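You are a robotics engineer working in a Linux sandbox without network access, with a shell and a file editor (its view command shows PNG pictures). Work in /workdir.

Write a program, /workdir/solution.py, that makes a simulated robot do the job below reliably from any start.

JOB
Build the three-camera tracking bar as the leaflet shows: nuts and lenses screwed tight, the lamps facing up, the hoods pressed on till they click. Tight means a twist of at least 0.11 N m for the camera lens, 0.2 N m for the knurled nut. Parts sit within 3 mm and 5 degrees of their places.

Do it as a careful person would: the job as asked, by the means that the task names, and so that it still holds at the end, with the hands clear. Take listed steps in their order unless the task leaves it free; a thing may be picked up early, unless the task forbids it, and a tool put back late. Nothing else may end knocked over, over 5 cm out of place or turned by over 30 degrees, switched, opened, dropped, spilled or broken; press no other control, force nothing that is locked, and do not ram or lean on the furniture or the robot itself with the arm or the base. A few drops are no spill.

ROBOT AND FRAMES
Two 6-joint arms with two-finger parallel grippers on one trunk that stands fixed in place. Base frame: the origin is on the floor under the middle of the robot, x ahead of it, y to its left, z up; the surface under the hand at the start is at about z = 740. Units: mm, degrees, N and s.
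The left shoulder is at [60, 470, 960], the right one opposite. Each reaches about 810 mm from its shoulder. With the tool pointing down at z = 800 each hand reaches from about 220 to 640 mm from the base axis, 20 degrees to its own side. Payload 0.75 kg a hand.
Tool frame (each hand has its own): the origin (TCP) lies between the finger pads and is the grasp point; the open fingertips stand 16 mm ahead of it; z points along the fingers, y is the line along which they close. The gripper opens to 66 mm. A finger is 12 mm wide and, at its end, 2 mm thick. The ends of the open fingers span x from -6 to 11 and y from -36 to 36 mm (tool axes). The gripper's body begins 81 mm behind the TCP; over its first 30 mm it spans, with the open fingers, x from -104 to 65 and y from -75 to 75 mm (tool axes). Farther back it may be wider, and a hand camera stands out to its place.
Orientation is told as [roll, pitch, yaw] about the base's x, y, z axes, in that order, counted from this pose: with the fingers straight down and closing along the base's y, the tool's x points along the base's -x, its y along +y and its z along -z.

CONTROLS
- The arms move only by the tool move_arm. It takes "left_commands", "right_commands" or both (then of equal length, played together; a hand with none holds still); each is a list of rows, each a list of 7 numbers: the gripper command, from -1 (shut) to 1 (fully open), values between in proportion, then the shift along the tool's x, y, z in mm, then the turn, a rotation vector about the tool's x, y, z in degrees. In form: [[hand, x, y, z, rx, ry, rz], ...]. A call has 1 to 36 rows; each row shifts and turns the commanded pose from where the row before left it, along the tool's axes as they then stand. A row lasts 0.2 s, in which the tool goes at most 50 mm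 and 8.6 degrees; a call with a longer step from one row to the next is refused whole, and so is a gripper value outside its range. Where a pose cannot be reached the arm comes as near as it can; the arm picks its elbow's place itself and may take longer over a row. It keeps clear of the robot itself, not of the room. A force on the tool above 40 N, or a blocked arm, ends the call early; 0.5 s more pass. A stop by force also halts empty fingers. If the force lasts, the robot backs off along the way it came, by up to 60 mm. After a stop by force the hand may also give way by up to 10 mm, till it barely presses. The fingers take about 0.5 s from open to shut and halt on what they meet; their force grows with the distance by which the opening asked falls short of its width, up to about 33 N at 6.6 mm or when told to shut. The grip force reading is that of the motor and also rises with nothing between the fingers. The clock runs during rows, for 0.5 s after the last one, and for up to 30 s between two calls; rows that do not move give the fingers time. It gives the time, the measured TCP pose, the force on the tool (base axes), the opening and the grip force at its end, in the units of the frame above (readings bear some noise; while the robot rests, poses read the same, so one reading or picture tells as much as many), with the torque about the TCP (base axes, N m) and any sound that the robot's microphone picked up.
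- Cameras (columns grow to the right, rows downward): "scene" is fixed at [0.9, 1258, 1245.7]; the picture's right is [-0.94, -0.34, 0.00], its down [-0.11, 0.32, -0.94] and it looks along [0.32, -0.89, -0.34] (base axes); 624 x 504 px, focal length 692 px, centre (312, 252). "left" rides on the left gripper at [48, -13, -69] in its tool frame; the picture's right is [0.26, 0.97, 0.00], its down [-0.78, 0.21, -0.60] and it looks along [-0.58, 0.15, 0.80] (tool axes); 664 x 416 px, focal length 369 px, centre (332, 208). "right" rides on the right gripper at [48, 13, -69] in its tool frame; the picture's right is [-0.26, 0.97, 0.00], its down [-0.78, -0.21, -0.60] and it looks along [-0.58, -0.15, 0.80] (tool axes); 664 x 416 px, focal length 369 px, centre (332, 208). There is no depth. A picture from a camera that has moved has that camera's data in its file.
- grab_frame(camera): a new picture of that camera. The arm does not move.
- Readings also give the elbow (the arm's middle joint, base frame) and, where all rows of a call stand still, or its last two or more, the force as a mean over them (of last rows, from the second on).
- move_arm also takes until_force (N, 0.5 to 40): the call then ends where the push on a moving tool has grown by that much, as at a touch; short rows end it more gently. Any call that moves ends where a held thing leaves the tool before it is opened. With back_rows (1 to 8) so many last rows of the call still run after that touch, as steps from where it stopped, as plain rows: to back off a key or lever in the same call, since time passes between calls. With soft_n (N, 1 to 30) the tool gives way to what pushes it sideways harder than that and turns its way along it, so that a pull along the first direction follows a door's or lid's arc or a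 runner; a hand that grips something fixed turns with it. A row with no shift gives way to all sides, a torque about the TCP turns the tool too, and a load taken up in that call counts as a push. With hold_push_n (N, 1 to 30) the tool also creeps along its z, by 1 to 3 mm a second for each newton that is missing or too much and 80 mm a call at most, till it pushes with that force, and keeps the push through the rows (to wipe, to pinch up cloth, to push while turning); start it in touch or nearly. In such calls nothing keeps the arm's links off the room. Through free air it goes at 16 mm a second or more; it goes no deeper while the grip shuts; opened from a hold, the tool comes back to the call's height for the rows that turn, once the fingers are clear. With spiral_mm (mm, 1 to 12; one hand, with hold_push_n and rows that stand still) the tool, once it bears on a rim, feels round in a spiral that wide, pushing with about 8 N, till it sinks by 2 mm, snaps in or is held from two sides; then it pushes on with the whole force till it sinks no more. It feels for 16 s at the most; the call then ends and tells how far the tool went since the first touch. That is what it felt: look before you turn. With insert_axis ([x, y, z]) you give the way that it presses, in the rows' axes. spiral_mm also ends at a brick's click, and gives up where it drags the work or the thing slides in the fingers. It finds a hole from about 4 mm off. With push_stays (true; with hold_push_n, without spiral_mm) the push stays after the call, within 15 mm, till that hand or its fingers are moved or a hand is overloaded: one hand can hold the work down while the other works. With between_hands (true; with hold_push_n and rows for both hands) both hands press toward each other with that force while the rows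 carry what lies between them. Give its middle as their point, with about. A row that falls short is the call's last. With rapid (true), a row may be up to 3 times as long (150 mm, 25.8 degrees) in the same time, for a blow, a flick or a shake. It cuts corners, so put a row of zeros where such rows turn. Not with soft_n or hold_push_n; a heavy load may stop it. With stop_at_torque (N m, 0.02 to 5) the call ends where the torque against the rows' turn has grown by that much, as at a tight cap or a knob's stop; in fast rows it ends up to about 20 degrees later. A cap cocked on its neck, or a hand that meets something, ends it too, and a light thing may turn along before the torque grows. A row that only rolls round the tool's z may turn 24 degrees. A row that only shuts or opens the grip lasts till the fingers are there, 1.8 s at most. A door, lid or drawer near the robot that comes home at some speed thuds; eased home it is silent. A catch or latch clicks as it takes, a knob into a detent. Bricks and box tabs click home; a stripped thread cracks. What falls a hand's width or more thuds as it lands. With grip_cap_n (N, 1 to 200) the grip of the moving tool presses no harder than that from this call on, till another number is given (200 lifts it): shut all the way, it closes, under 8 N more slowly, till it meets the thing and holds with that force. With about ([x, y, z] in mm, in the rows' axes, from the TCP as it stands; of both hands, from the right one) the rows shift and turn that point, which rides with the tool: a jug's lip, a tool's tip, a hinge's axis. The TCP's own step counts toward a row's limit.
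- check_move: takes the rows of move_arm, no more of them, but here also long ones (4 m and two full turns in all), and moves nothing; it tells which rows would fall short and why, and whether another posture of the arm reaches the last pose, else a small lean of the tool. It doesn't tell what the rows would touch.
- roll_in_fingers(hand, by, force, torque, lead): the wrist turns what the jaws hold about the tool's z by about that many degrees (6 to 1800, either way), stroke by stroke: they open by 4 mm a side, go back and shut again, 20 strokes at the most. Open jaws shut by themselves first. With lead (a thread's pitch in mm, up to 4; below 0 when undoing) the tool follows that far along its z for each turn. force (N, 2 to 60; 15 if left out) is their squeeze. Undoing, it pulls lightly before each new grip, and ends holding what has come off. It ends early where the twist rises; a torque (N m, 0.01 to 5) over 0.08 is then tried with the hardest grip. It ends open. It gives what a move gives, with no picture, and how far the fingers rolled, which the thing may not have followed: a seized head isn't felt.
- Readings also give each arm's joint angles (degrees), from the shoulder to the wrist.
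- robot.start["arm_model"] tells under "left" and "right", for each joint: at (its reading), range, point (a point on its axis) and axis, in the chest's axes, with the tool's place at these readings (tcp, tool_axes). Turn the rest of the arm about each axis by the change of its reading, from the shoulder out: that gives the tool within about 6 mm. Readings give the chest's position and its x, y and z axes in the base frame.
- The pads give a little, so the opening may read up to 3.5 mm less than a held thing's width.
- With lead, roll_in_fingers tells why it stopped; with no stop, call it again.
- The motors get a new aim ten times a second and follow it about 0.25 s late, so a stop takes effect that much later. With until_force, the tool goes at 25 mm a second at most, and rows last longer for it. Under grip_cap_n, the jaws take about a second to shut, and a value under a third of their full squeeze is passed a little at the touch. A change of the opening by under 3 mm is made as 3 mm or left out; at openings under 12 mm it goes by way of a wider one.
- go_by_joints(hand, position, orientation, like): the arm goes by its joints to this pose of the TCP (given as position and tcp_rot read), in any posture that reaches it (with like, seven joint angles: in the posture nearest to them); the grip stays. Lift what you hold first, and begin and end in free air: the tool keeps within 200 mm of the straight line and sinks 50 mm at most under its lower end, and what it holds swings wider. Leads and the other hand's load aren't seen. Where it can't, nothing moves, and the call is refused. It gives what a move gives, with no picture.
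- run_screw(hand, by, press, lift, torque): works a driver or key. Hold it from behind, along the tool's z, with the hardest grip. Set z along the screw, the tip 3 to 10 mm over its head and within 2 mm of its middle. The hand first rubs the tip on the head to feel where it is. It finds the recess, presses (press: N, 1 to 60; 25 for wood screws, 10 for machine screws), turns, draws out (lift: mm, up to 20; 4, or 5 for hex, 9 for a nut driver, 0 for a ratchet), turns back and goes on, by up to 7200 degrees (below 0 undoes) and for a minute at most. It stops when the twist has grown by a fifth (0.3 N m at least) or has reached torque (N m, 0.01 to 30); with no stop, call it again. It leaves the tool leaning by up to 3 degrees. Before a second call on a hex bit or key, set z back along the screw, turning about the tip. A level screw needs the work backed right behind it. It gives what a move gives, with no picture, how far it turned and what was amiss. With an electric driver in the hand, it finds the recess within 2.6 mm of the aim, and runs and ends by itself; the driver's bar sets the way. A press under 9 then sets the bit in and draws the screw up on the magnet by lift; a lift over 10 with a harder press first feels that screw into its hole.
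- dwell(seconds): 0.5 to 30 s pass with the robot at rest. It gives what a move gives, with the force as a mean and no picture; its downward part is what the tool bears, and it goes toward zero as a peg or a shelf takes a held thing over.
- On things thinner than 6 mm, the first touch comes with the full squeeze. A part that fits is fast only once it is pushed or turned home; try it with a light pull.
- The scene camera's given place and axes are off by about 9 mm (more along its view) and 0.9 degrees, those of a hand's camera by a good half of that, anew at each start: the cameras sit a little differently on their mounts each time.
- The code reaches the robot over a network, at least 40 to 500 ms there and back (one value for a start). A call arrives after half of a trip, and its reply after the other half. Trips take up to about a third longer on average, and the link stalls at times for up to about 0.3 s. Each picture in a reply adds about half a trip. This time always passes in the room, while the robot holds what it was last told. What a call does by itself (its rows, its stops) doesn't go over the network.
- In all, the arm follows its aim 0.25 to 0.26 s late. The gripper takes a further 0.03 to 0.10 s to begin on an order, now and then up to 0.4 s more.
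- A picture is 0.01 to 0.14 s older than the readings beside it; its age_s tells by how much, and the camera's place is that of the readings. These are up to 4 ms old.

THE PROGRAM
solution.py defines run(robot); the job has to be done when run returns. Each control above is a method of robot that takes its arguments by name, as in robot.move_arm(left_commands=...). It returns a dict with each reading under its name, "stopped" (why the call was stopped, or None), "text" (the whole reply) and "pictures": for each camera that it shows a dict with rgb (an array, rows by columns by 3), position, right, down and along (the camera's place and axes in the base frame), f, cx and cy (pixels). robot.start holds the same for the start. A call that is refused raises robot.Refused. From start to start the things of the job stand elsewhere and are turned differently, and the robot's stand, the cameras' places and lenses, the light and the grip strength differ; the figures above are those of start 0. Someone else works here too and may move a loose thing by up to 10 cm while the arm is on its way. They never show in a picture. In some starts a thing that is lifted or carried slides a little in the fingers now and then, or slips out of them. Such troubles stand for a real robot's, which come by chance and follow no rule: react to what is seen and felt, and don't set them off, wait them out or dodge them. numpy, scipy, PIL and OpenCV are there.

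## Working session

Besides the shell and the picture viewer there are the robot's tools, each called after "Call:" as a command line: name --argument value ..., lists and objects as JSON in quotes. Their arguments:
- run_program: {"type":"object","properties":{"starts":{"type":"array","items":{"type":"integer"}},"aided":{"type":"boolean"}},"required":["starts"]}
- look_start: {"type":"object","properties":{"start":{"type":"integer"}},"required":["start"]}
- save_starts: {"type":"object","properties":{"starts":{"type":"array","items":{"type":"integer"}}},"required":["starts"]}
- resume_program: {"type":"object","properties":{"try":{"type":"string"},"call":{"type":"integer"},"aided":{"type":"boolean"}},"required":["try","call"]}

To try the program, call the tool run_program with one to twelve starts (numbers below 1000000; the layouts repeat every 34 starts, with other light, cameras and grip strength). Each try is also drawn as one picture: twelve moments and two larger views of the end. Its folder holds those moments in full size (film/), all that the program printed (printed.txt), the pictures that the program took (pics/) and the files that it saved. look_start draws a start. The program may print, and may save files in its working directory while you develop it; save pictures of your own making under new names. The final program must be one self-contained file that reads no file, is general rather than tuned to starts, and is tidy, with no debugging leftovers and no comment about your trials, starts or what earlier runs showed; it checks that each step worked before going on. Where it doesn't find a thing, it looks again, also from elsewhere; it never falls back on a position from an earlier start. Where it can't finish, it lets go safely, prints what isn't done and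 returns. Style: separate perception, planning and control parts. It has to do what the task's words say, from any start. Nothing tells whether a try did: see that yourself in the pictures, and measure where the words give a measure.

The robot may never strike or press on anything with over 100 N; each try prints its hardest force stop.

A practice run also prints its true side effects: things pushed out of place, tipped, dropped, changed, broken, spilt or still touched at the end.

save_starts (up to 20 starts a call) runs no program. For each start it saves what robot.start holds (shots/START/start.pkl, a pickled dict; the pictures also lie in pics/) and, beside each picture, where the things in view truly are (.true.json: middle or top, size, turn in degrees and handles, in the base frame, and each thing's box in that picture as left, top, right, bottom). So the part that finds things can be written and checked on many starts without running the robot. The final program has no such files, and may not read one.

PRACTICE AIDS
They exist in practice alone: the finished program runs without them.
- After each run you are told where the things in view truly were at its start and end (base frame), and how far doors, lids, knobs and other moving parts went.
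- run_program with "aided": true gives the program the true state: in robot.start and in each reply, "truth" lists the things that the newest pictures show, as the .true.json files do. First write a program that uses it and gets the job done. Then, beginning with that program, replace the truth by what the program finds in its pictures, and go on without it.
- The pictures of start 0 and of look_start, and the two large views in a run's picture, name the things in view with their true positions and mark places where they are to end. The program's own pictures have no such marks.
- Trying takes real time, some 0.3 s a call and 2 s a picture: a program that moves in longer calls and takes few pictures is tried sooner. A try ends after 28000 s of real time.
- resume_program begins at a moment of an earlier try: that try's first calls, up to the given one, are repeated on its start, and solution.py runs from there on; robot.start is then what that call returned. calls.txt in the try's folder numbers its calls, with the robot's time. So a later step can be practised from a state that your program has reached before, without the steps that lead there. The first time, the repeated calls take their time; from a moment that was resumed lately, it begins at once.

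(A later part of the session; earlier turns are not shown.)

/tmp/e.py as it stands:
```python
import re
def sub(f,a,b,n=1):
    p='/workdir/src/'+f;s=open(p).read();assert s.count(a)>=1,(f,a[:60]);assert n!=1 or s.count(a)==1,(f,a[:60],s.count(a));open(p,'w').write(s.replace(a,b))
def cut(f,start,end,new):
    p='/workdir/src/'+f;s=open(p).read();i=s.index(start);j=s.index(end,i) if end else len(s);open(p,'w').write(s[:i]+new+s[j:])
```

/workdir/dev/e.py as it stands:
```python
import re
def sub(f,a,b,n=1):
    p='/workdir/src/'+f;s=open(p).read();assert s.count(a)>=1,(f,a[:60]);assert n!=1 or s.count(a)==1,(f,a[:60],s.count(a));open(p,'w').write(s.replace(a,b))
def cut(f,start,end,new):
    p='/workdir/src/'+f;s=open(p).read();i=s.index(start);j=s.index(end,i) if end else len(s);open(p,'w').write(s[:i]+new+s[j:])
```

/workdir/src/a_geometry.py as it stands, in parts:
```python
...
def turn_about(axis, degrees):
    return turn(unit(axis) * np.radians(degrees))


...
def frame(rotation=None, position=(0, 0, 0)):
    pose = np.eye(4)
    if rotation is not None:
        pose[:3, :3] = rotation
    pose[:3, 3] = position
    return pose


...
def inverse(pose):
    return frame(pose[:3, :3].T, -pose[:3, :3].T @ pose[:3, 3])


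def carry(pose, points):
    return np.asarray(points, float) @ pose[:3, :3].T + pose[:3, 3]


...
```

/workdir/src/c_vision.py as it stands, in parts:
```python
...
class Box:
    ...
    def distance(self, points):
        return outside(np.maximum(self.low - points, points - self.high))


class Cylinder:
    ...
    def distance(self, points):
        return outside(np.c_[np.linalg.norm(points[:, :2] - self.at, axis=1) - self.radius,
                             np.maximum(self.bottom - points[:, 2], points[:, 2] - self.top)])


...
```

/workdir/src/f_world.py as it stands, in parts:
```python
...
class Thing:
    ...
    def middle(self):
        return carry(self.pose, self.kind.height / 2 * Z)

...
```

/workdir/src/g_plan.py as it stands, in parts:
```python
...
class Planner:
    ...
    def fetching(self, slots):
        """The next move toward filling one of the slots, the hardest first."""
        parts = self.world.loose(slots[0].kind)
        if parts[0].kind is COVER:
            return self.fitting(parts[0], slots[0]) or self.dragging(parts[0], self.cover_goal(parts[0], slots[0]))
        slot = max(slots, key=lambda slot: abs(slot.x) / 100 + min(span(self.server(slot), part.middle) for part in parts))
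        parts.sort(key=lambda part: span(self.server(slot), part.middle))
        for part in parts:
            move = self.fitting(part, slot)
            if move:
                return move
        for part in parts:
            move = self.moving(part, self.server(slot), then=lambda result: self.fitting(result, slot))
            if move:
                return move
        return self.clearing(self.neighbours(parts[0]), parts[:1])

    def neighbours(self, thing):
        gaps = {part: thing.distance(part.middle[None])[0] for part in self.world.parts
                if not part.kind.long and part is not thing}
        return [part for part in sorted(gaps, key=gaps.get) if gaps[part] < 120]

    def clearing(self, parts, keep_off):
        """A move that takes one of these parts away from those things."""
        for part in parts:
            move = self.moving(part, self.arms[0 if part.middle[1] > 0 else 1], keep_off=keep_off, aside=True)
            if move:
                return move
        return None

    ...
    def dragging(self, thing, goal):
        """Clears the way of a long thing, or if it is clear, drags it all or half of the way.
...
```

```bash
cd /workdir/dev && python - <<'E'
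from e import *
sub('g_plan.py','''        return self.clearing(self.neighbours(parts[0]), parts[:1])
''','''        return self.clearing(self.neighbours(parts[0]), parts[:1]) or self.making_room(parts[0])

    def making_room(self, part):
        """Drags the bar away from a part that lies too close to it."""
        bar = self.world.bar
        end, side, _ = np.sign(carry(inverse(bar.pose), part.middle))
        goal = bar.pose @ frame(turn_about(Z, -3 * side * end), -35 * side * Y)
        return self.dragging(bar, goal) if bar.distance(part.middle[None]) < 50 else None
''')
E
cd /workdir; (python dev/simdrop.py 18 $(seq 34 44) > /tmp/a.txt 2>&1 & python dev/simdrop.py 21 $(seq 46 58) > /tmp/b.txt 2>&1; wait); cat /tmp/a.txt /tmp/b.txt | cut -c1-420; cat dev/k3.py
```

```text
18 ok 47 8s SDSIIXSRIDIIXRIRISRIDDSRISIXISRXSRXRISXSIIDDSRI
34 ok 45 8s XISIRRIIIIISRIRXSRXSRXRISISISXSRXSRIXXISXDRII
35 ok 47 5s SXXISRIRIDIXISRXRIRIRIRXSRXSRXRXSRIIXXSRIRISIII
36 ok 52 9s DSXSRIISXRIDIXRISIRXSRIRXRXSRIRISXSRXSRXSRIIISXIIXXI
37 ok 61 10s RDIIXSRXSRXSRXSRIDIXRISISRXRXXSRIRISRIIXXSRXSRISRXRXRISXSRIII
38 ok 36 5s SDIXISRIIIXRIRIRIRXRISIIXSRISIXXIRXI
39 ok 37 7s SSDIIXRIDIIISRIRXSRIDDSRISXRIIISXIXII
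40 ok 51 7s DSIIIDIXISRXRXSRXRIRISRXRIRISXSRXDSRXXIRXRISRISISII
41 ok 50 6s DSIIXRXSRIDIIIRIRXRXSRSXRRXSRXSIRIXSRIXIRXSRISIIXI
42 ok 29 4s DIIIDIISXSRISRIRIRISIXISRIIII
43 ok 45 7s SDISXXSRIRIDIIIRXSRIRXSRIRXSRXSRXSRIIXISRIIII
44 ok 46 7s DXSXIRIRIDISXRIXRISRXSRIRIRXRISIXXRIRISIIXRXRI
21 ok 59 12s SSDIIIDIXIRXSRIRXRXRIRRIXSRXSRXSRXRIXSXSIRIDSDRXSRXSRISIIXI
46 ok 41 6s SIXISRIDIIIRIRISRXRISXSRIIXSRXSRISIXXISRI
47 ok 34 5s DSIIIDIXXRISRIRXRIRXSRIRISIXIRIIII
48 ok 35 6s SSSRSSDIIIDIIIRIIRISIXXRIRISXIRXRII
49 ok 32 5s DSIISIDIIIRXSRIRXRIRISIXISRISIII
50 ok 43 9s SIIISDIIXSRISRRIXSRIRXSRISXXSRISRISISIIXRXI
51 ok 42 6s DIXRIIIIIRIRXRXRXRIDSRXSRISIXXRXSRISRISIII
52 ok 37 7s SDSIIIDIXSRIIRISRXSRIDDSRISXSRIIISIII
53 ok 35 7s SSRSSDSXSRIIIDIXIRIRIIRIIIXSRISIISI
54 ok 56 7s DXSRIIXRXRXRXRXSRXRIDIXSIRXSRIRISRIRXSRISXRXSRIIIIXIXXRI
55 ok 37 6s SSDIIXSRIDIXXRIRXRIRIRRIIXSRIIISIIXRI
56 ok 35 6s IXISRIDIXIRIRIRXSRXDRIRISIIISIXISRI
57 ok 62 10s SSDSIIIDISXRXRIXRXRIRIRXSRXRXRXSRXSRISRISIXXSRISRISXSRIISXSRXI
58 ok 52 8s SSRDXIISRIDIIXSRXSRIXSSRIRXSRIRISISIISISXXSRISRXSRXI
from lab import *
import re
pat=sys.argv[1];runs=sys.argv[2:]
rows=[]
for run in runs:
    for n in looks(run,pat):
        job,arm,needed,s,err,fits=replay(run,n)
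        if not needed: continue
        part=needed[-1];bar=job.world.bar;T=truth_of(job,part);B=truth_of(job,bar)
        held=job.skills.holder is not None
        if err or part.fit is None and not held: print(run,n,'ERR',err,[round(f.support,2) for f in fits][:12]);continue
        f=next((f for f in fits if f.pose is part.pose),None)
        if T is None or B is None or f is None: continue
        d=(part.middle-bar.pose[:3,3])-(np.array(T['centre'])-[*B['centre'][:2],740])
        e=bar.pose[:3,:3].T@d
        rows.append((held,f.support,*e,part.tilt-T['tilt'],bar.fit.support if bar.fit else 0,bar.pose[2,3]-740))
        if f.support<.75 or abs(e).max()>2.5: print(run,n,'held' if held else '',np.array(rows[-1][1:]).round(2).tolist())
r=np.array(rows)
for h in (0,1):
    q=r[r[:,0]==h][:,1:]
    if len(q): print('held',h,len(q),'mean',q.mean(0).round(2).tolist(),'sd',q.std(0).round(2).tolist(),'min support',q[:,0].min().round(2))
```

```bash
cd /workdir && wc -l src/*.py dev/hooks.py dev/lab.py && ls backup
```

```text
   117 src/a_geometry.py
    93 src/b_kinematics.py
   358 src/c_vision.py
   177 src/d_parts.py
   181 src/e_finding.py
   255 src/f_world.py
   495 src/g_plan.py
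   253 src/h_arm.py
   332 src/i_skills.py
   149 src/j_job.py
   138 dev/hooks.py
    53 dev/lab.py
  2601 total
c6
c7
c8
c8b
c9a
g_arm_old.py
src_c4
```

```bash
cd /workdir && mkdir -p backup/c10 && cp -r src dev/hooks.py backup/c10/ && cat src/head.txt src/a_geometry.py src/b_kinematics.py src/c_vision.py
```

```text
"""Builds the three-camera tracking bar.

Perception fits edge models of the parts to the hand cameras' pictures and keeps a model of the table.
Planning chooses grasps, places and routes in that model. Control moves the soft arms, corrects them by
sight, and checks each step. The job looks at the model anew before every move, so a part that was moved,
or has slipped, is found again and dealt with like any other.
"""
import copy
import itertools

import cv2
import numpy as np
from scipy import ndimage, optimize
from scipy.spatial.transform import Rotation
import copy
import itertools

import cv2
import numpy as np
from scipy import ndimage, optimize
from scipy.spatial.transform import Rotation


# ======================================================================================
# Geometry
# ======================================================================================

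X, Y, Z = np.eye(3)
TOOL_DOWN = np.diag([-1.0, 1.0, -1.0])


def unit(v):
    v = np.asarray(v, float)
    return v / np.maximum(np.linalg.norm(v, axis=-1, keepdims=True), 1e-12)


def turn(rotvec):
    """Rotation matrix of a rotation vector (radians)."""
    return cv2.Rodrigues(np.asarray(rotvec, float).reshape(3))[0]


def turn_about(axis, degrees):
    return turn(unit(axis) * np.radians(degrees))


def rotvec_of(rotation):
    return Rotation.from_matrix(rotation).as_rotvec()


def turn_between(a, b):
    """Shortest rotation that takes direction a to direction b."""
    a, b = unit(a), unit(b)
    axis = np.cross(a, b)
    return turn(unit(axis) * np.arctan2(np.linalg.norm(axis), a @ b))


def angle_between(a, b):
    return float(np.degrees(np.arccos(np.clip(unit(a) @ unit(b), -1, 1))))


def angle_about(axis, a, b):
    """The turn about a unit axis, in radians, that takes direction a toward direction b."""
    return np.arctan2(np.cross(a, b) @ axis, a @ b - (a @ axis) * (b @ axis))


def wrap(angle, period=360.0):
    return (angle + period / 2) % period - period / 2


def heading(v):
    return float(np.degrees(np.arctan2(v[1], v[0])))


def level(degrees):
    """Horizontal unit vector with this heading."""
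    return np.array([np.cos(np.radians(degrees)), np.sin(np.radians(degrees)), 0.0])


def frame(rotation=None, position=(0, 0, 0)):
    pose = np.eye(4)
    if rotation is not None:
        pose[:3, :3] = rotation
    pose[:3, 3] = position
    return pose


def shift(x=0.0, y=0.0, z=0.0):
    return frame(None, (x, y, z))


def moved(pose, by):
    return frame(pose[:3, :3], pose[:3, 3] + by)


def inverse(pose):
    return frame(pose[:3, :3].T, -pose[:3, :3].T @ pose[:3, 3])


def carry(pose, points):
    return np.asarray(points, float) @ pose[:3, :3].T + pose[:3, 3]


def between(a, b, part):
    """The pose that far on the straight way from a to b."""
    return frame(a[:3, :3] @ turn(part * rotvec_of(a[:3, :3].T @ b[:3, :3])), a[:3, 3] + part * (b[:3, 3] - a[:3, 3]))


def nudge(step):
    """Pose of a six-vector: shift in mm, then rotation vector in radians."""
    return frame(turn(step[3:]), step[:3])


def step_of(pose):
    return np.r_[pose[:3, 3], rotvec_of(pose[:3, :3])]


def adjoint(pose):
    """Takes a small step in the pose's own frame to the frame that the pose is given in."""
    rotation, (x, y, z) = pose[:3, :3], pose[:3, 3]
    cross = np.array([[0, -z, y], [z, 0, -x], [-y, x, 0]])
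    return np.block([[rotation, cross @ rotation], [np.zeros((3, 3)), rotation]])


def spread(mm, degrees):
    """Covariance of a pose from standard deviations along and about its axes."""
    return np.diag(np.r_[np.broadcast_to(mm, 3), np.radians(np.broadcast_to(degrees, 3))] ** 2)


def nearest_rotation(matrix):
    u, _, vt = np.linalg.svd(matrix)
    return u @ vt
from a_geometry import *
# ======================================================================================
# Kinematics
# ======================================================================================

WRIST_TO_TCP = 200.0


class Chain:
    """The six joints of one arm, as the robot describes them. Angles are in radians."""

    def __init__(self, model, chest):
        self.listed = [i for i, axis in enumerate(model["axis"]) if np.any(axis)]
        self.home = self.angles(model["at"])
        self.low, self.high = np.radians(model["range"])[self.listed].T
        self.points = carry(chest, np.array(model["point"])[self.listed])
        self.axes = unit(np.array(model["axis"])[self.listed] @ chest[:3, :3].T)
        self.tool = chest @ frame(nearest_rotation(np.array(model["tool_axes"]).T), model["tcp"])
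        self.shoulder = self.points[1]

    @property
    def handedness(self):
        """1 if the last joint's angle grows as the tool rolls about its z, else -1."""
        return np.sign(self.axes[5] @ self.tool[:3, 2])

    def angles(self, readings):
        return np.radians(readings)[self.listed]

    def pose_and_jacobian(self, joints):
        rotation, position = np.eye(3), np.zeros(3)
        axes, points = np.empty((2, 6, 3))
        for i, angle in enumerate(joints - self.home):
            axes[i], points[i] = rotation @ self.axes[i], rotation @ self.points[i] + position
            rotation = rotation @ turn(self.axes[i] * angle)
            position = points[i] - rotation @ self.points[i]
        pose = frame(rotation, position) @ self.tool
        return pose, np.vstack([np.cross(axes, pose[:3, 3] - points).T, axes.T])

    def pose(self, joints):
        return self.pose_and_jacobian(joints)[0]

    def nearest(self, pose, joints):
        """The joint angles that come nearest to a pose, sought from the given ones."""
        scale = np.repeat([1.0, WRIST_TO_TCP], 3)
        for _ in range(25):
            now, jacobian = self.pose_and_jacobian(joints)
            miss = scale * np.r_[pose[:3, 3] - now[:3, 3], rotvec_of(pose[:3, :3] @ now[:3, :3].T)]
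            if np.linalg.norm(miss) < 0.01:
                break
            jacobian *= scale[:, None]
            step = np.linalg.solve(jacobian.T @ jacobian + 4 * np.eye(6), jacobian.T @ miss)
            joints = joints + step / max(1.0, np.abs(step).max() / 0.4)
        return joints

    def stretch(self, pose):
        """How far the wrist is from the shoulder with the tool at this pose."""
        return float(np.linalg.norm(pose[:3, 3] - WRIST_TO_TCP * pose[:3, 2] - self.shoulder))

    def posture(self, pose):
        """Joint angles for a pose with the elbow up and the wrist bent down, or None."""
        wrist = pose[:3, 3] - WRIST_TO_TCP * pose[:3, 2] - self.shoulder
        upper, fore = self.points[2] - self.points[1], self.points[4] - self.points[2]
        a, b, c = np.linalg.norm([upper, fore, wrist], axis=1)
        if not abs(a - b) < c < a + b:
            return None
        ahead, outward = np.cross(self.axes[1], Z), unit(wrist * (1, 1, 0))
        rise = np.arcsin(wrist[2] / c)
        upper_rise = rise + np.arccos((a * a + c * c - b * b) / (2 * a * c))
        fore_rise = rise - np.arccos((b * b + c * c - a * a) / (2 * b * c))
        forearm = outward * np.cos(fore_rise) + Z * np.sin(fore_rise)
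        joints = self.home.copy()
        joints[0] += angle_about(self.axes[0], ahead, outward)
        joints[1] += np.arctan2(upper[2], upper @ ahead) - upper_rise
        joints[2] += np.arctan2(fore[2], fore @ ahead) - fore_rise - (joints[1] - self.home[1])
        joints[3] = angle_about(forearm, -Z, pose[:3, 2]) * np.sign(self.axes[3] @ fore)
        joints[4] = np.radians(angle_between(forearm, pose[:3, 2]))
        now, jacobian = self.pose_and_jacobian(joints)
        joints[5] = wrap(joints[5] + angle_about(jacobian[3:, 5], now[:3, 0], pose[:3, 0]), 2 * np.pi)
        usable = fore_rise > np.radians(-78) and joints[4] > np.radians(12) and abs(joints[3]) < np.radians(110)
        return self.nearest(pose, joints) if usable and self.allows(joints) else None

    def allows(self, joints, margin=np.radians([9, 2.5, 5, 9, 9, 9])):
        return bool(np.all(joints > self.low + margin) and np.all(joints < self.high - margin))


def orientation(roll, pitch, yaw):
    """The tool's axes for angles as the robot tells them."""
    return Rotation.from_euler("xyz", (roll, pitch, yaw), degrees=True).as_matrix() @ TOOL_DOWN


def hand_axes(yaw, lean=0.0):
    """Tool axes with the hand camera facing along yaw, and the fingers leaning that way by lean."""
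    return turn_about(Z, yaw) @ turn_about(Y, -lean) @ TOOL_DOWN
from a_geometry import *
# ======================================================================================
# Perception: pictures, edge models and their fitting
# ======================================================================================

TABLE = 740.0
TABLE_NEAR, TABLE_FAR, TABLE_SIDE = 225.0, 790.0, 640.0    # the part of the table where things may lie

# What changes across an edge. Glass is bluer or darker than what is around it, black less blue or darker.
RED, GREEN, BLUE, LIGHT, ANY, GLASS, BLACK = range(7)
CUE_STEP = np.array([0.10, 0.06, 0.05, 0.22, 0.10, 0.05, 0.05])    # a clear change of each cue
FAINT, NEAR, FAR = 1, 1, -1


def outside(excess):
    """Signed distance to a solid, from how far points lie beyond each pair of its faces."""
    return np.linalg.norm(np.maximum(excess, 0), axis=1) + np.minimum(excess.max(1), 0)


class Box:
    def __init__(self, size, bottom, top, at=(0.0, 0.0)):
        half = np.broadcast_to(size, 2) / 2
        self.low = np.r_[np.subtract(at, half), bottom]
        self.high = np.r_[np.add(at, half), top]

    def shifted(self, by):
        return Box((self.high - self.low)[:2], self.low[2] + by[2], self.high[2] + by[2],
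                   (self.high + self.low)[:2] / 2 + by[:2])

    def span(self, eye, rays):
        """Where each ray from the eye enters and leaves, in lengths of the ray."""
        rays = np.where(np.abs(rays) < 1e-9, 1e-9, rays)
        a, b = (self.low - eye) / rays, (self.high - eye) / rays
        return np.minimum(a, b).max(1), np.maximum(a, b).min(1)

    def corners(self):
        return np.array(list(itertools.product(*zip(self.low, self.high))))

    def distance(self, points):
        return outside(np.maximum(self.low - points, points - self.high))


class Cylinder:
    def __init__(self, diameter, bottom, top, at=(0.0, 0.0)):
        self.radius, self.bottom, self.top, self.at = diameter / 2, bottom, top, np.array(at, float)

    def shifted(self, by):
        return Cylinder(2 * self.radius, self.bottom + by[2], self.top + by[2], self.at + by[:2])

    def span(self, eye, rays):
        offset, flat = eye[:2] - self.at, rays[:, :2]
        a, b = np.maximum((flat ** 2).sum(1), 1e-12), flat @ offset
        root = b * b - a * (offset @ offset - self.radius ** 2)
        width = np.sqrt(np.maximum(root, 0))
        rise = np.where(np.abs(rays[:, 2]) < 1e-9, 1e-9, rays[:, 2])
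        low, high = (self.bottom - eye[2]) / rise, (self.top - eye[2]) / rise
        enter = np.maximum((-b - width) / a, np.minimum(low, high))
        leave = np.minimum((-b + width) / a, np.maximum(low, high))
        return enter, np.where(root > 0, leave, enter - 1)

    def corners(self):
        return np.array([np.r_[self.at, z] + self.radius * level(angle)
                         for angle in range(0, 360, 30) for z in (self.bottom, self.top)])

    def distance(self, points):
        return outside(np.c_[np.linalg.norm(points[:, :2] - self.at, axis=1) - self.radius,
                             np.maximum(self.bottom - points[:, 2], points[:, 2] - self.top)])


class Shape:
    """A part as the cameras see it: solids that hide things, and points along its edges.

    Each edge point has a tangent, a direction to its inner side, and two cues: one for when it
    is seen against the part itself and one for when it is on the outline. A cue is (channel, sign of
    the inner side), with FAINT added if the edge may not show at all, or None where it is of no use.
    A point with a facing counts only from that side. play is how far it may shift in its place on the bar.
    """

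    def __init__(self, outline, play=0.0):
        self.outline, self.play, self.looseness = outline, play, 0.0
        self.solids, self.barrels = [], []
        self.points, self.tangents, self.inwards, self.facings = np.zeros((4, 0, 3))
        self.cues = np.zeros((0, 2, 3), int)

    def solid(self, body, *holes):
        self.solids.append((body, holes))

    def include(self, other, by):
        """Adds another shape, shifted from this one's origin."""
        self.solids += [(body.shifted(by), [hole.shifted(by) for hole in holes]) for body, holes in other.solids]
        self.barrels += [(radius, at + by[:2], heights + by[2], cues) for radius, at, heights, cues in other.barrels]
        self._add(other.points + by, other.tangents, other.inwards, other.cues, other.facings)
        self.looseness = max(self.looseness, other.play)

    def _cues(self, cue, outline, count):
        cues = cue, self.outline if outline == "same" else outline
        return np.tile([(*(cue or (-1, 0)), 0)[:3] for cue in cues], (count, 1, 1))

    def _add(self, points, tangents, inwards, cues, facings=0.0):
        self.points = np.vstack([self.points, points])
        self.tangents = np.vstack([self.tangents, np.broadcast_to(tangents, points.shape)])
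        self.inwards = np.vstack([self.inwards, np.broadcast_to(inwards, points.shape)])
        self.facings = np.vstack([self.facings, np.broadcast_to(facings, points.shape)])
        self.cues = np.vstack([self.cues, cues])

    def line(self, a, b, inward, cue=None, outline="same", gap=2.5):
        a, b = np.array(a, float), np.array(b, float)
        count = max(2, round(np.linalg.norm(b - a) / gap))
        part = (np.arange(count)[:, None] + 0.5) / count
        self._add(a + part * (b - a), unit(b - a), unit(inward), self._cues(cue, outline, count))

    def rectangle(self, size, z, cue=None, at=(0, 0), slope=0.0, corner=1.0, **options):
        half, middle = np.broadcast_to(size, 2) / 2, np.r_[at, z]
        for out, along, reach, length in ((X, Y, *half), (Y, X, *half[::-1])):
            for side in (-1, 1):
                mid, arm = middle + side * reach * out, (length - corner) * along
                self.line(mid - arm, mid + arm, slope * Z - side * out, cue, **options)

    def uprights(self, size, bottom, top, cue=None, **options):
        half = np.broadcast_to(size, 2) / 2
        for sx, sy in ((1, 1), (1, -1), (-1, 1), (-1, -1)):
            x, y = half * (sx, sy)
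            self.line((x, y, bottom), (x, y, top), (-sx, -sy, 0), cue, **options)

    def circle(self, diameter, z, cue=None, at=(0, 0), slope=0.0, outline="same", count=40, hole=False, half=0):
        """With half, only its NEAR or its FAR half counts."""
        angle = np.arange(count) * 2 * np.pi / count
        out = np.c_[np.cos(angle), np.sin(angle), np.zeros(count)]
        self._add(np.r_[at, z] + out * diameter / 2, np.cross(Z, out), unit(slope * Z + (out if hole else -out)),
                  self._cues(cue, outline, count), half * out)

    def barrel(self, diameter, bottom, top, cue=None, at=(0, 0), outline="same", count=8):
        heights = bottom + (np.arange(count) + 0.5) / count * (top - bottom)
        self.barrels.append((diameter / 2, np.array(at, float), heights, self._cues(cue, outline, count)))

    def blocks(self, eye, rays, before=np.inf):
        """Which rays from the eye (in the part's frame) meet it before that length."""
        blocked = np.zeros(len(rays), bool)
        for body, holes in self.solids:
            enter, leave = body.span(eye, rays)
            enter, leave = np.maximum(enter, 0), np.minimum(leave, before)
            hit = leave > enter
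            for hole in holes if hit.any() else ():
                hole_enter, hole_leave = hole.span(eye, rays)
                hit &= ~((hole_enter <= enter + 1e-6) & (hole_leave >= leave - 1e-6))
            blocked |= hit
        return blocked

    def distance(self, points):
        return np.min([body.distance(points) for body, _ in self.solids], axis=0)

    def depth(self, points):
        """How far points lie inside its material."""
        return np.max([np.min([-body.distance(points)] + [hole.distance(points) for hole in holes], axis=0)
                       for body, holes in self.solids], axis=0)

    def lowest(self, pose):
        return min(carry(pose, body.corners())[:, 2].min() for body, _ in self.solids)

    def seen_from(self, eye):
        """The visible edge points: (points, tangents, inward directions, cues)."""
        faced = ((eye - self.points) * self.facings).sum(1) >= 0
        lists = [[values[faced]] for values in (self.points, self.tangents, self.inwards, self.cues)]
        for radius, at, heights, cues in self.barrels:
            offset = eye[:2] - at
            distance = np.linalg.norm(offset)
            for side in (-1, 1) if distance > 1.05 * radius else ():
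                out = level(heading(offset) + side * np.degrees(np.arccos(radius / distance)))
                points = np.r_[at, 0] + radius * out + heights[:, None] * Z
                for collected, new in zip(lists, (points, Z + 0 * points, 0 * points - out, cues)):
                    collected.append(new)
        points, tangents, inwards, cues = map(np.vstack, lists)
        rays = points - eye
        across = unit(np.cross(rays, tangents))
        across *= np.sign((across * inwards).sum(1, keepdims=True) + 1e-9)
        short = 1 - 0.4 / np.linalg.norm(rays, axis=1)
        visible = ~self.blocks(eye, rays - 0.1 * across, short)
        on_outline = ~self.blocks(eye, rays - 0.6 * across)
        cues = np.where(on_outline[:, None], cues[:, 1], cues[:, 0])
        keep = visible & (cues[:, 0] >= 0)
        return points[keep], tangents[keep], across[keep], cues[keep]


def over_table(points, margin=0.0):
    x, y = points[..., 0], points[..., 1]
    return (x > TABLE_NEAR + margin) & (x < TABLE_FAR - margin) & (np.abs(y) < TABLE_SIDE - margin)


def grown(mask, margin):
    return cv2.dilate(mask.astype(np.uint8), cv2.getStructuringElement(cv2.MORPH_ELLIPSE, (2 * margin + 1,) * 2)) > 0


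def camera_pose(shot):
    return frame(nearest_rotation(np.array([shot["right"], shot["down"], shot["along"]], float).T), shot["position"])


class Picture:
    """One picture of a hand camera, in colours relative to the table's, and the camera's true pose."""

    def __init__(self, shot, pose, hulls=()):
        """hulls are the corners, in the base frame, of things that ride along in front of the camera."""
        self.f, self.centre = shot["f"], np.array([shot["cx"], shot["cy"]]) - 0.5
        self.height, self.width = shot["rgb"].shape[:2]
        self.pose = pose
        self.free = ~self.covered(hulls, 5)
        self.colour = cv2.GaussianBlur(np.float32(shot["rgb"] / self.table_colour(shot["rgb"])), (0, 0), 0.8)
        self.layers = self.colour @ np.float32([(1, -0.5, -0.5), (-0.5, 1, -0.5), (-0.5, -0.5, 1), (1, 1, 1)]).T
        self.light = self.layers[..., LIGHT] / 3
        self.tints = self.layers[..., :3].transpose(2, 0, 1) / (3 * self.light + 0.25)

    def placed(self, pose):
        """This picture, with a better knowledge of the camera's pose."""
        self.pose = pose
        return self

    def table_colour(self, rgb):
        """The colour of the bare table: the largest light area where the table should be."""
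        rows, columns = np.mgrid[:self.height:4, :self.width:4].reshape(2, -1)
        free = self.free[rows, columns]
        placed = free & over_table(self.on_plane(np.c_[columns, rows], TABLE), 100)
        pixels = rgb[rows, columns][placed if placed.sum() > 500 else free] + 1.0
        return np.median(pixels[pixels[:, 1] > 0.75 * np.percentile(pixels[:, 1], 93)], axis=0)

    def covered(self, hulls, margin=0):
        """The pixels that these convex bodies cover, each given by its corners."""
        mask = np.zeros((self.height, self.width), np.uint8)
        for hull in hulls:
            corners = carry(inverse(self.pose), hull)
            near, far = corners[corners[:, 2] < 3], corners[corners[:, 2] >= 3]
            cuts = [a + (b - a) * (3 - a[2]) / (b[2] - a[2]) for a in near for b in far]
            if len(far):
                pixels = self.pixels(np.vstack([far] + cuts)).round().astype(np.int32)
                cv2.fillConvexPoly(mask, cv2.convexHull(pixels), 1)
        return grown(mask, margin)

    def on_plane(self, pixels, z):
        """Where the rays through these pixels meet a level plane."""
        rays = self.rays(pixels) @ self.pose[:3, :3].T
        return self.pose[:3, 3] + rays * (z - self.pose[2, 3]) / np.minimum(rays[..., 2:], -1e-3)

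    def pixels_of(self, points):
        return self.pixels(carry(inverse(self.pose), points))

    def pixels(self, points):
        """Pixels of points given in the camera's frame."""
        return points[..., :2] / np.maximum(points[..., 2:], 1e-3) * self.f + self.centre

    def rays(self, pixels):
        pixels = np.asarray(pixels, float)
        return np.concatenate([(pixels - self.centre) / self.f, np.ones_like(pixels[..., :1])], -1)

    def usable(self, pixels):
        column, row = np.round(pixels).astype(int).T
        inside = (column >= 3) & (column < self.width - 3) & (row >= 3) & (row < self.height - 3)
        return inside & self.free[row.clip(0, self.height - 1), column.clip(0, self.width - 1)]

    def sample(self, pixels):
        pixels = pixels.astype(np.float32)
        return cv2.remap(self.layers, pixels[..., 0], pixels[..., 1], cv2.INTER_LINEAR, borderMode=cv2.BORDER_REPLICATE)


class Edges:
    """The edges of a shape as they fall in a picture, with the shape at a pose in the camera's frame."""

    def __init__(self, picture, shape, pose, hidden_by=()):
        points, tangents, inwards, cues = shape.seen_from(inverse(pose)[:3, 3])
        seen = carry(pose, points)
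        pixels = picture.pixels(seen)
        keep = (seen[:, 2] > 20) & picture.usable(pixels.clip(-9, 9999))
        for other, other_pose in hidden_by:
            back = inverse(other_pose)
            keep &= ~other.blocks(back[:3, 3], seen @ back[:3, :3].T, 0.99)
        along = unit(picture.pixels(carry(pose, points + 0.1 * tangents)) - pixels)
        inner = picture.pixels(carry(pose, points + 0.1 * inwards)) - pixels
        normals = along[:, ::-1] * (1, -1)
        normals *= np.sign((normals * inner).sum(1, keepdims=True) + 1e-12)
        self.picture, self.points, self.pixels = picture, points[keep], pixels[keep]
        self.normals, (self.channels, self.signs, self.faint) = normals[keep], cues[keep].T
        self.share, self.pixels_per_mm = keep.sum() / max(len(keep), 1), picture.f / seen[keep, 2]

    def strengths(self, reach):
        """How clear an edge of the right kind is at each whole pixel along each normal."""
        steps = np.arange(-reach - 1, reach + 2)
        line = self.pixels[:, None] + steps[None, :, None] * self.normals[:, None]
        side = self.normals[:, None, ::-1] * (1, -1)
        profiles = sum(self.picture.sample(line + k * side) for k in (-1.2, 0, 1.2)).transpose(2, 0, 1) / 3
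        brightness = ndimage.uniform_filter1d(profiles[LIGHT], 15, axis=1, mode="nearest")[:, 1:-1] + 0.25
        slopes = (profiles[..., 2:] - profiles[..., :-2]) / brightness
        mixed = np.sqrt(9 * (slopes[:3] ** 2).sum(0) + slopes[3] ** 2)
        glass, black = np.maximum([slopes[BLUE], -slopes[BLUE]], -0.3 * slopes[LIGHT])
        slopes = np.concatenate([slopes, [mixed, glass, black]])[self.channels, np.arange(len(line))]
        return slopes * (self.signs / CUE_STEP[self.channels])[:, None]

    def match(self, reach):
        """Offset along each normal to the likeliest edge, and that edge's strength."""
        strength = self.strengths(reach + 1)
        left, mid, right = strength[:, :-2], strength[:, 1:-1], strength[:, 2:]
        steps = np.arange(-reach, reach + 1)
        merit = np.where((mid >= left) & (mid > right), np.sqrt(mid.clip(0, 3)), 0)
        best = (merit * np.exp(-(steps / reach) ** 2)).argmax(1)
        left, mid, right, merit = (a[np.arange(len(best)), best] for a in (left, mid, right, merit))
        offsets = steps[best] + ((left - right) / np.minimum(left - 2 * mid + right, -1e-6) / 2).clip(-0.5, 0.5)
        open_view = self.picture.usable(self.pixels + offsets[:, None] * self.normals)
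        return offsets, merit ** 2 * open_view

    def best_slide(self, reach, step=2):
        """The shift in the picture, up to reach pixels, at which most edges fall on edges."""
        strength = ndimage.maximum_filter1d(self.strengths(int(1.42 * reach) + 2).clip(0, 1), step + 1, axis=1)
        steps = np.arange(-reach, reach + 1, step)
        slides = np.stack(np.meshgrid(steps, steps), -1).reshape(-1, 2)
        index = np.round(self.normals @ slides.T).astype(int) + strength.shape[1] // 2
        merit = np.take_along_axis(strength, index, 1).mean(0)
        return slides[(merit * (1 - 0.1 * (slides ** 2).sum(1) / reach ** 2)).argmax()]

    def jacobian(self, pose):
        """Where the points fall along their normals at this pose, and how a step of it moves them."""
        seen = carry(pose, self.points)
        offsets = ((self.picture.pixels(seen) - self.pixels) * self.normals).sum(1)
        slope = np.c_[self.normals, -(self.normals * seen[:, :2]).sum(1) / seen[:, 2]]
        slope = (slope * self.picture.f / seen[:, 2:]) @ pose[:3, :3]
        return offsets, np.hstack([slope, np.cross(self.points, slope)])


class Fit:
    """A shape's fitted pose. Of its edge points, count (a share of all) are in view, and support agree.

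    ends tells how well each point in view on the ends of a long thing agrees.
    """

    def __init__(self, pose, information=None, support=0.0, count=0, share=0.0, ends=()):
        self.pose, self.support, self.count, self.share, self.ends = pose, support, count, share, ends
        self.information = np.zeros((6, 6)) if information is None else information


def fit_shape(picture, shape, guess, doubt, slide=0, reaches=(8, 5, 3, 3), hidden_by=()):
    """Fits a shape's edges to a picture. guess is in the camera's frame, doubt its covariance."""
    pose, prior = guess, np.linalg.inv(doubt)
    for round_, reach in enumerate(((slide,) if slide else ()) + tuple(reaches)):
        edges = Edges(picture, shape, pose, hidden_by)
        if len(edges.points) < 12:
            return Fit(guess)
        if slide and round_ == 0:
            wanted, clear = edges.normals @ edges.best_slide(slide), np.ones(len(edges.points))
        else:
            wanted, clear = edges.match(reach)
        trust = clear.clip(0, 1) * (clear > 0.2) * min(1.0, 60 / len(clear))
        for scale in (reach, reach / 2, reach / 3, reach / 4):
            offsets, jacobian = edges.jacobian(pose)
            miss = wanted - offsets
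            weights = trust / (1 + (miss / np.maximum(scale, shape.looseness * edges.pixels_per_mm)) ** 2) ** 2
            information = jacobian.T @ (jacobian * weights[:, None])
            pull = jacobian.T @ (weights * miss) + prior @ step_of(inverse(pose) @ guess)
            pose = pose @ nudge(np.linalg.solve(information + prior, pull))
    near = np.abs(wanted - edges.jacobian(pose)[0]) < np.maximum(1.3, (0.45 + 0.7 * shape.looseness) * edges.pixels_per_mm)
    shown = (2 * clear).clip(0, 1)
    count = np.where(edges.faint, shown, 1).sum()
    ends = (near * shown)[(np.abs(edges.points[:, 0]) > 204.5) & (edges.faint == 0)]
    return Fit(pose, information, float(near @ shown / max(count, 12)), count, edges.share, ends)
```

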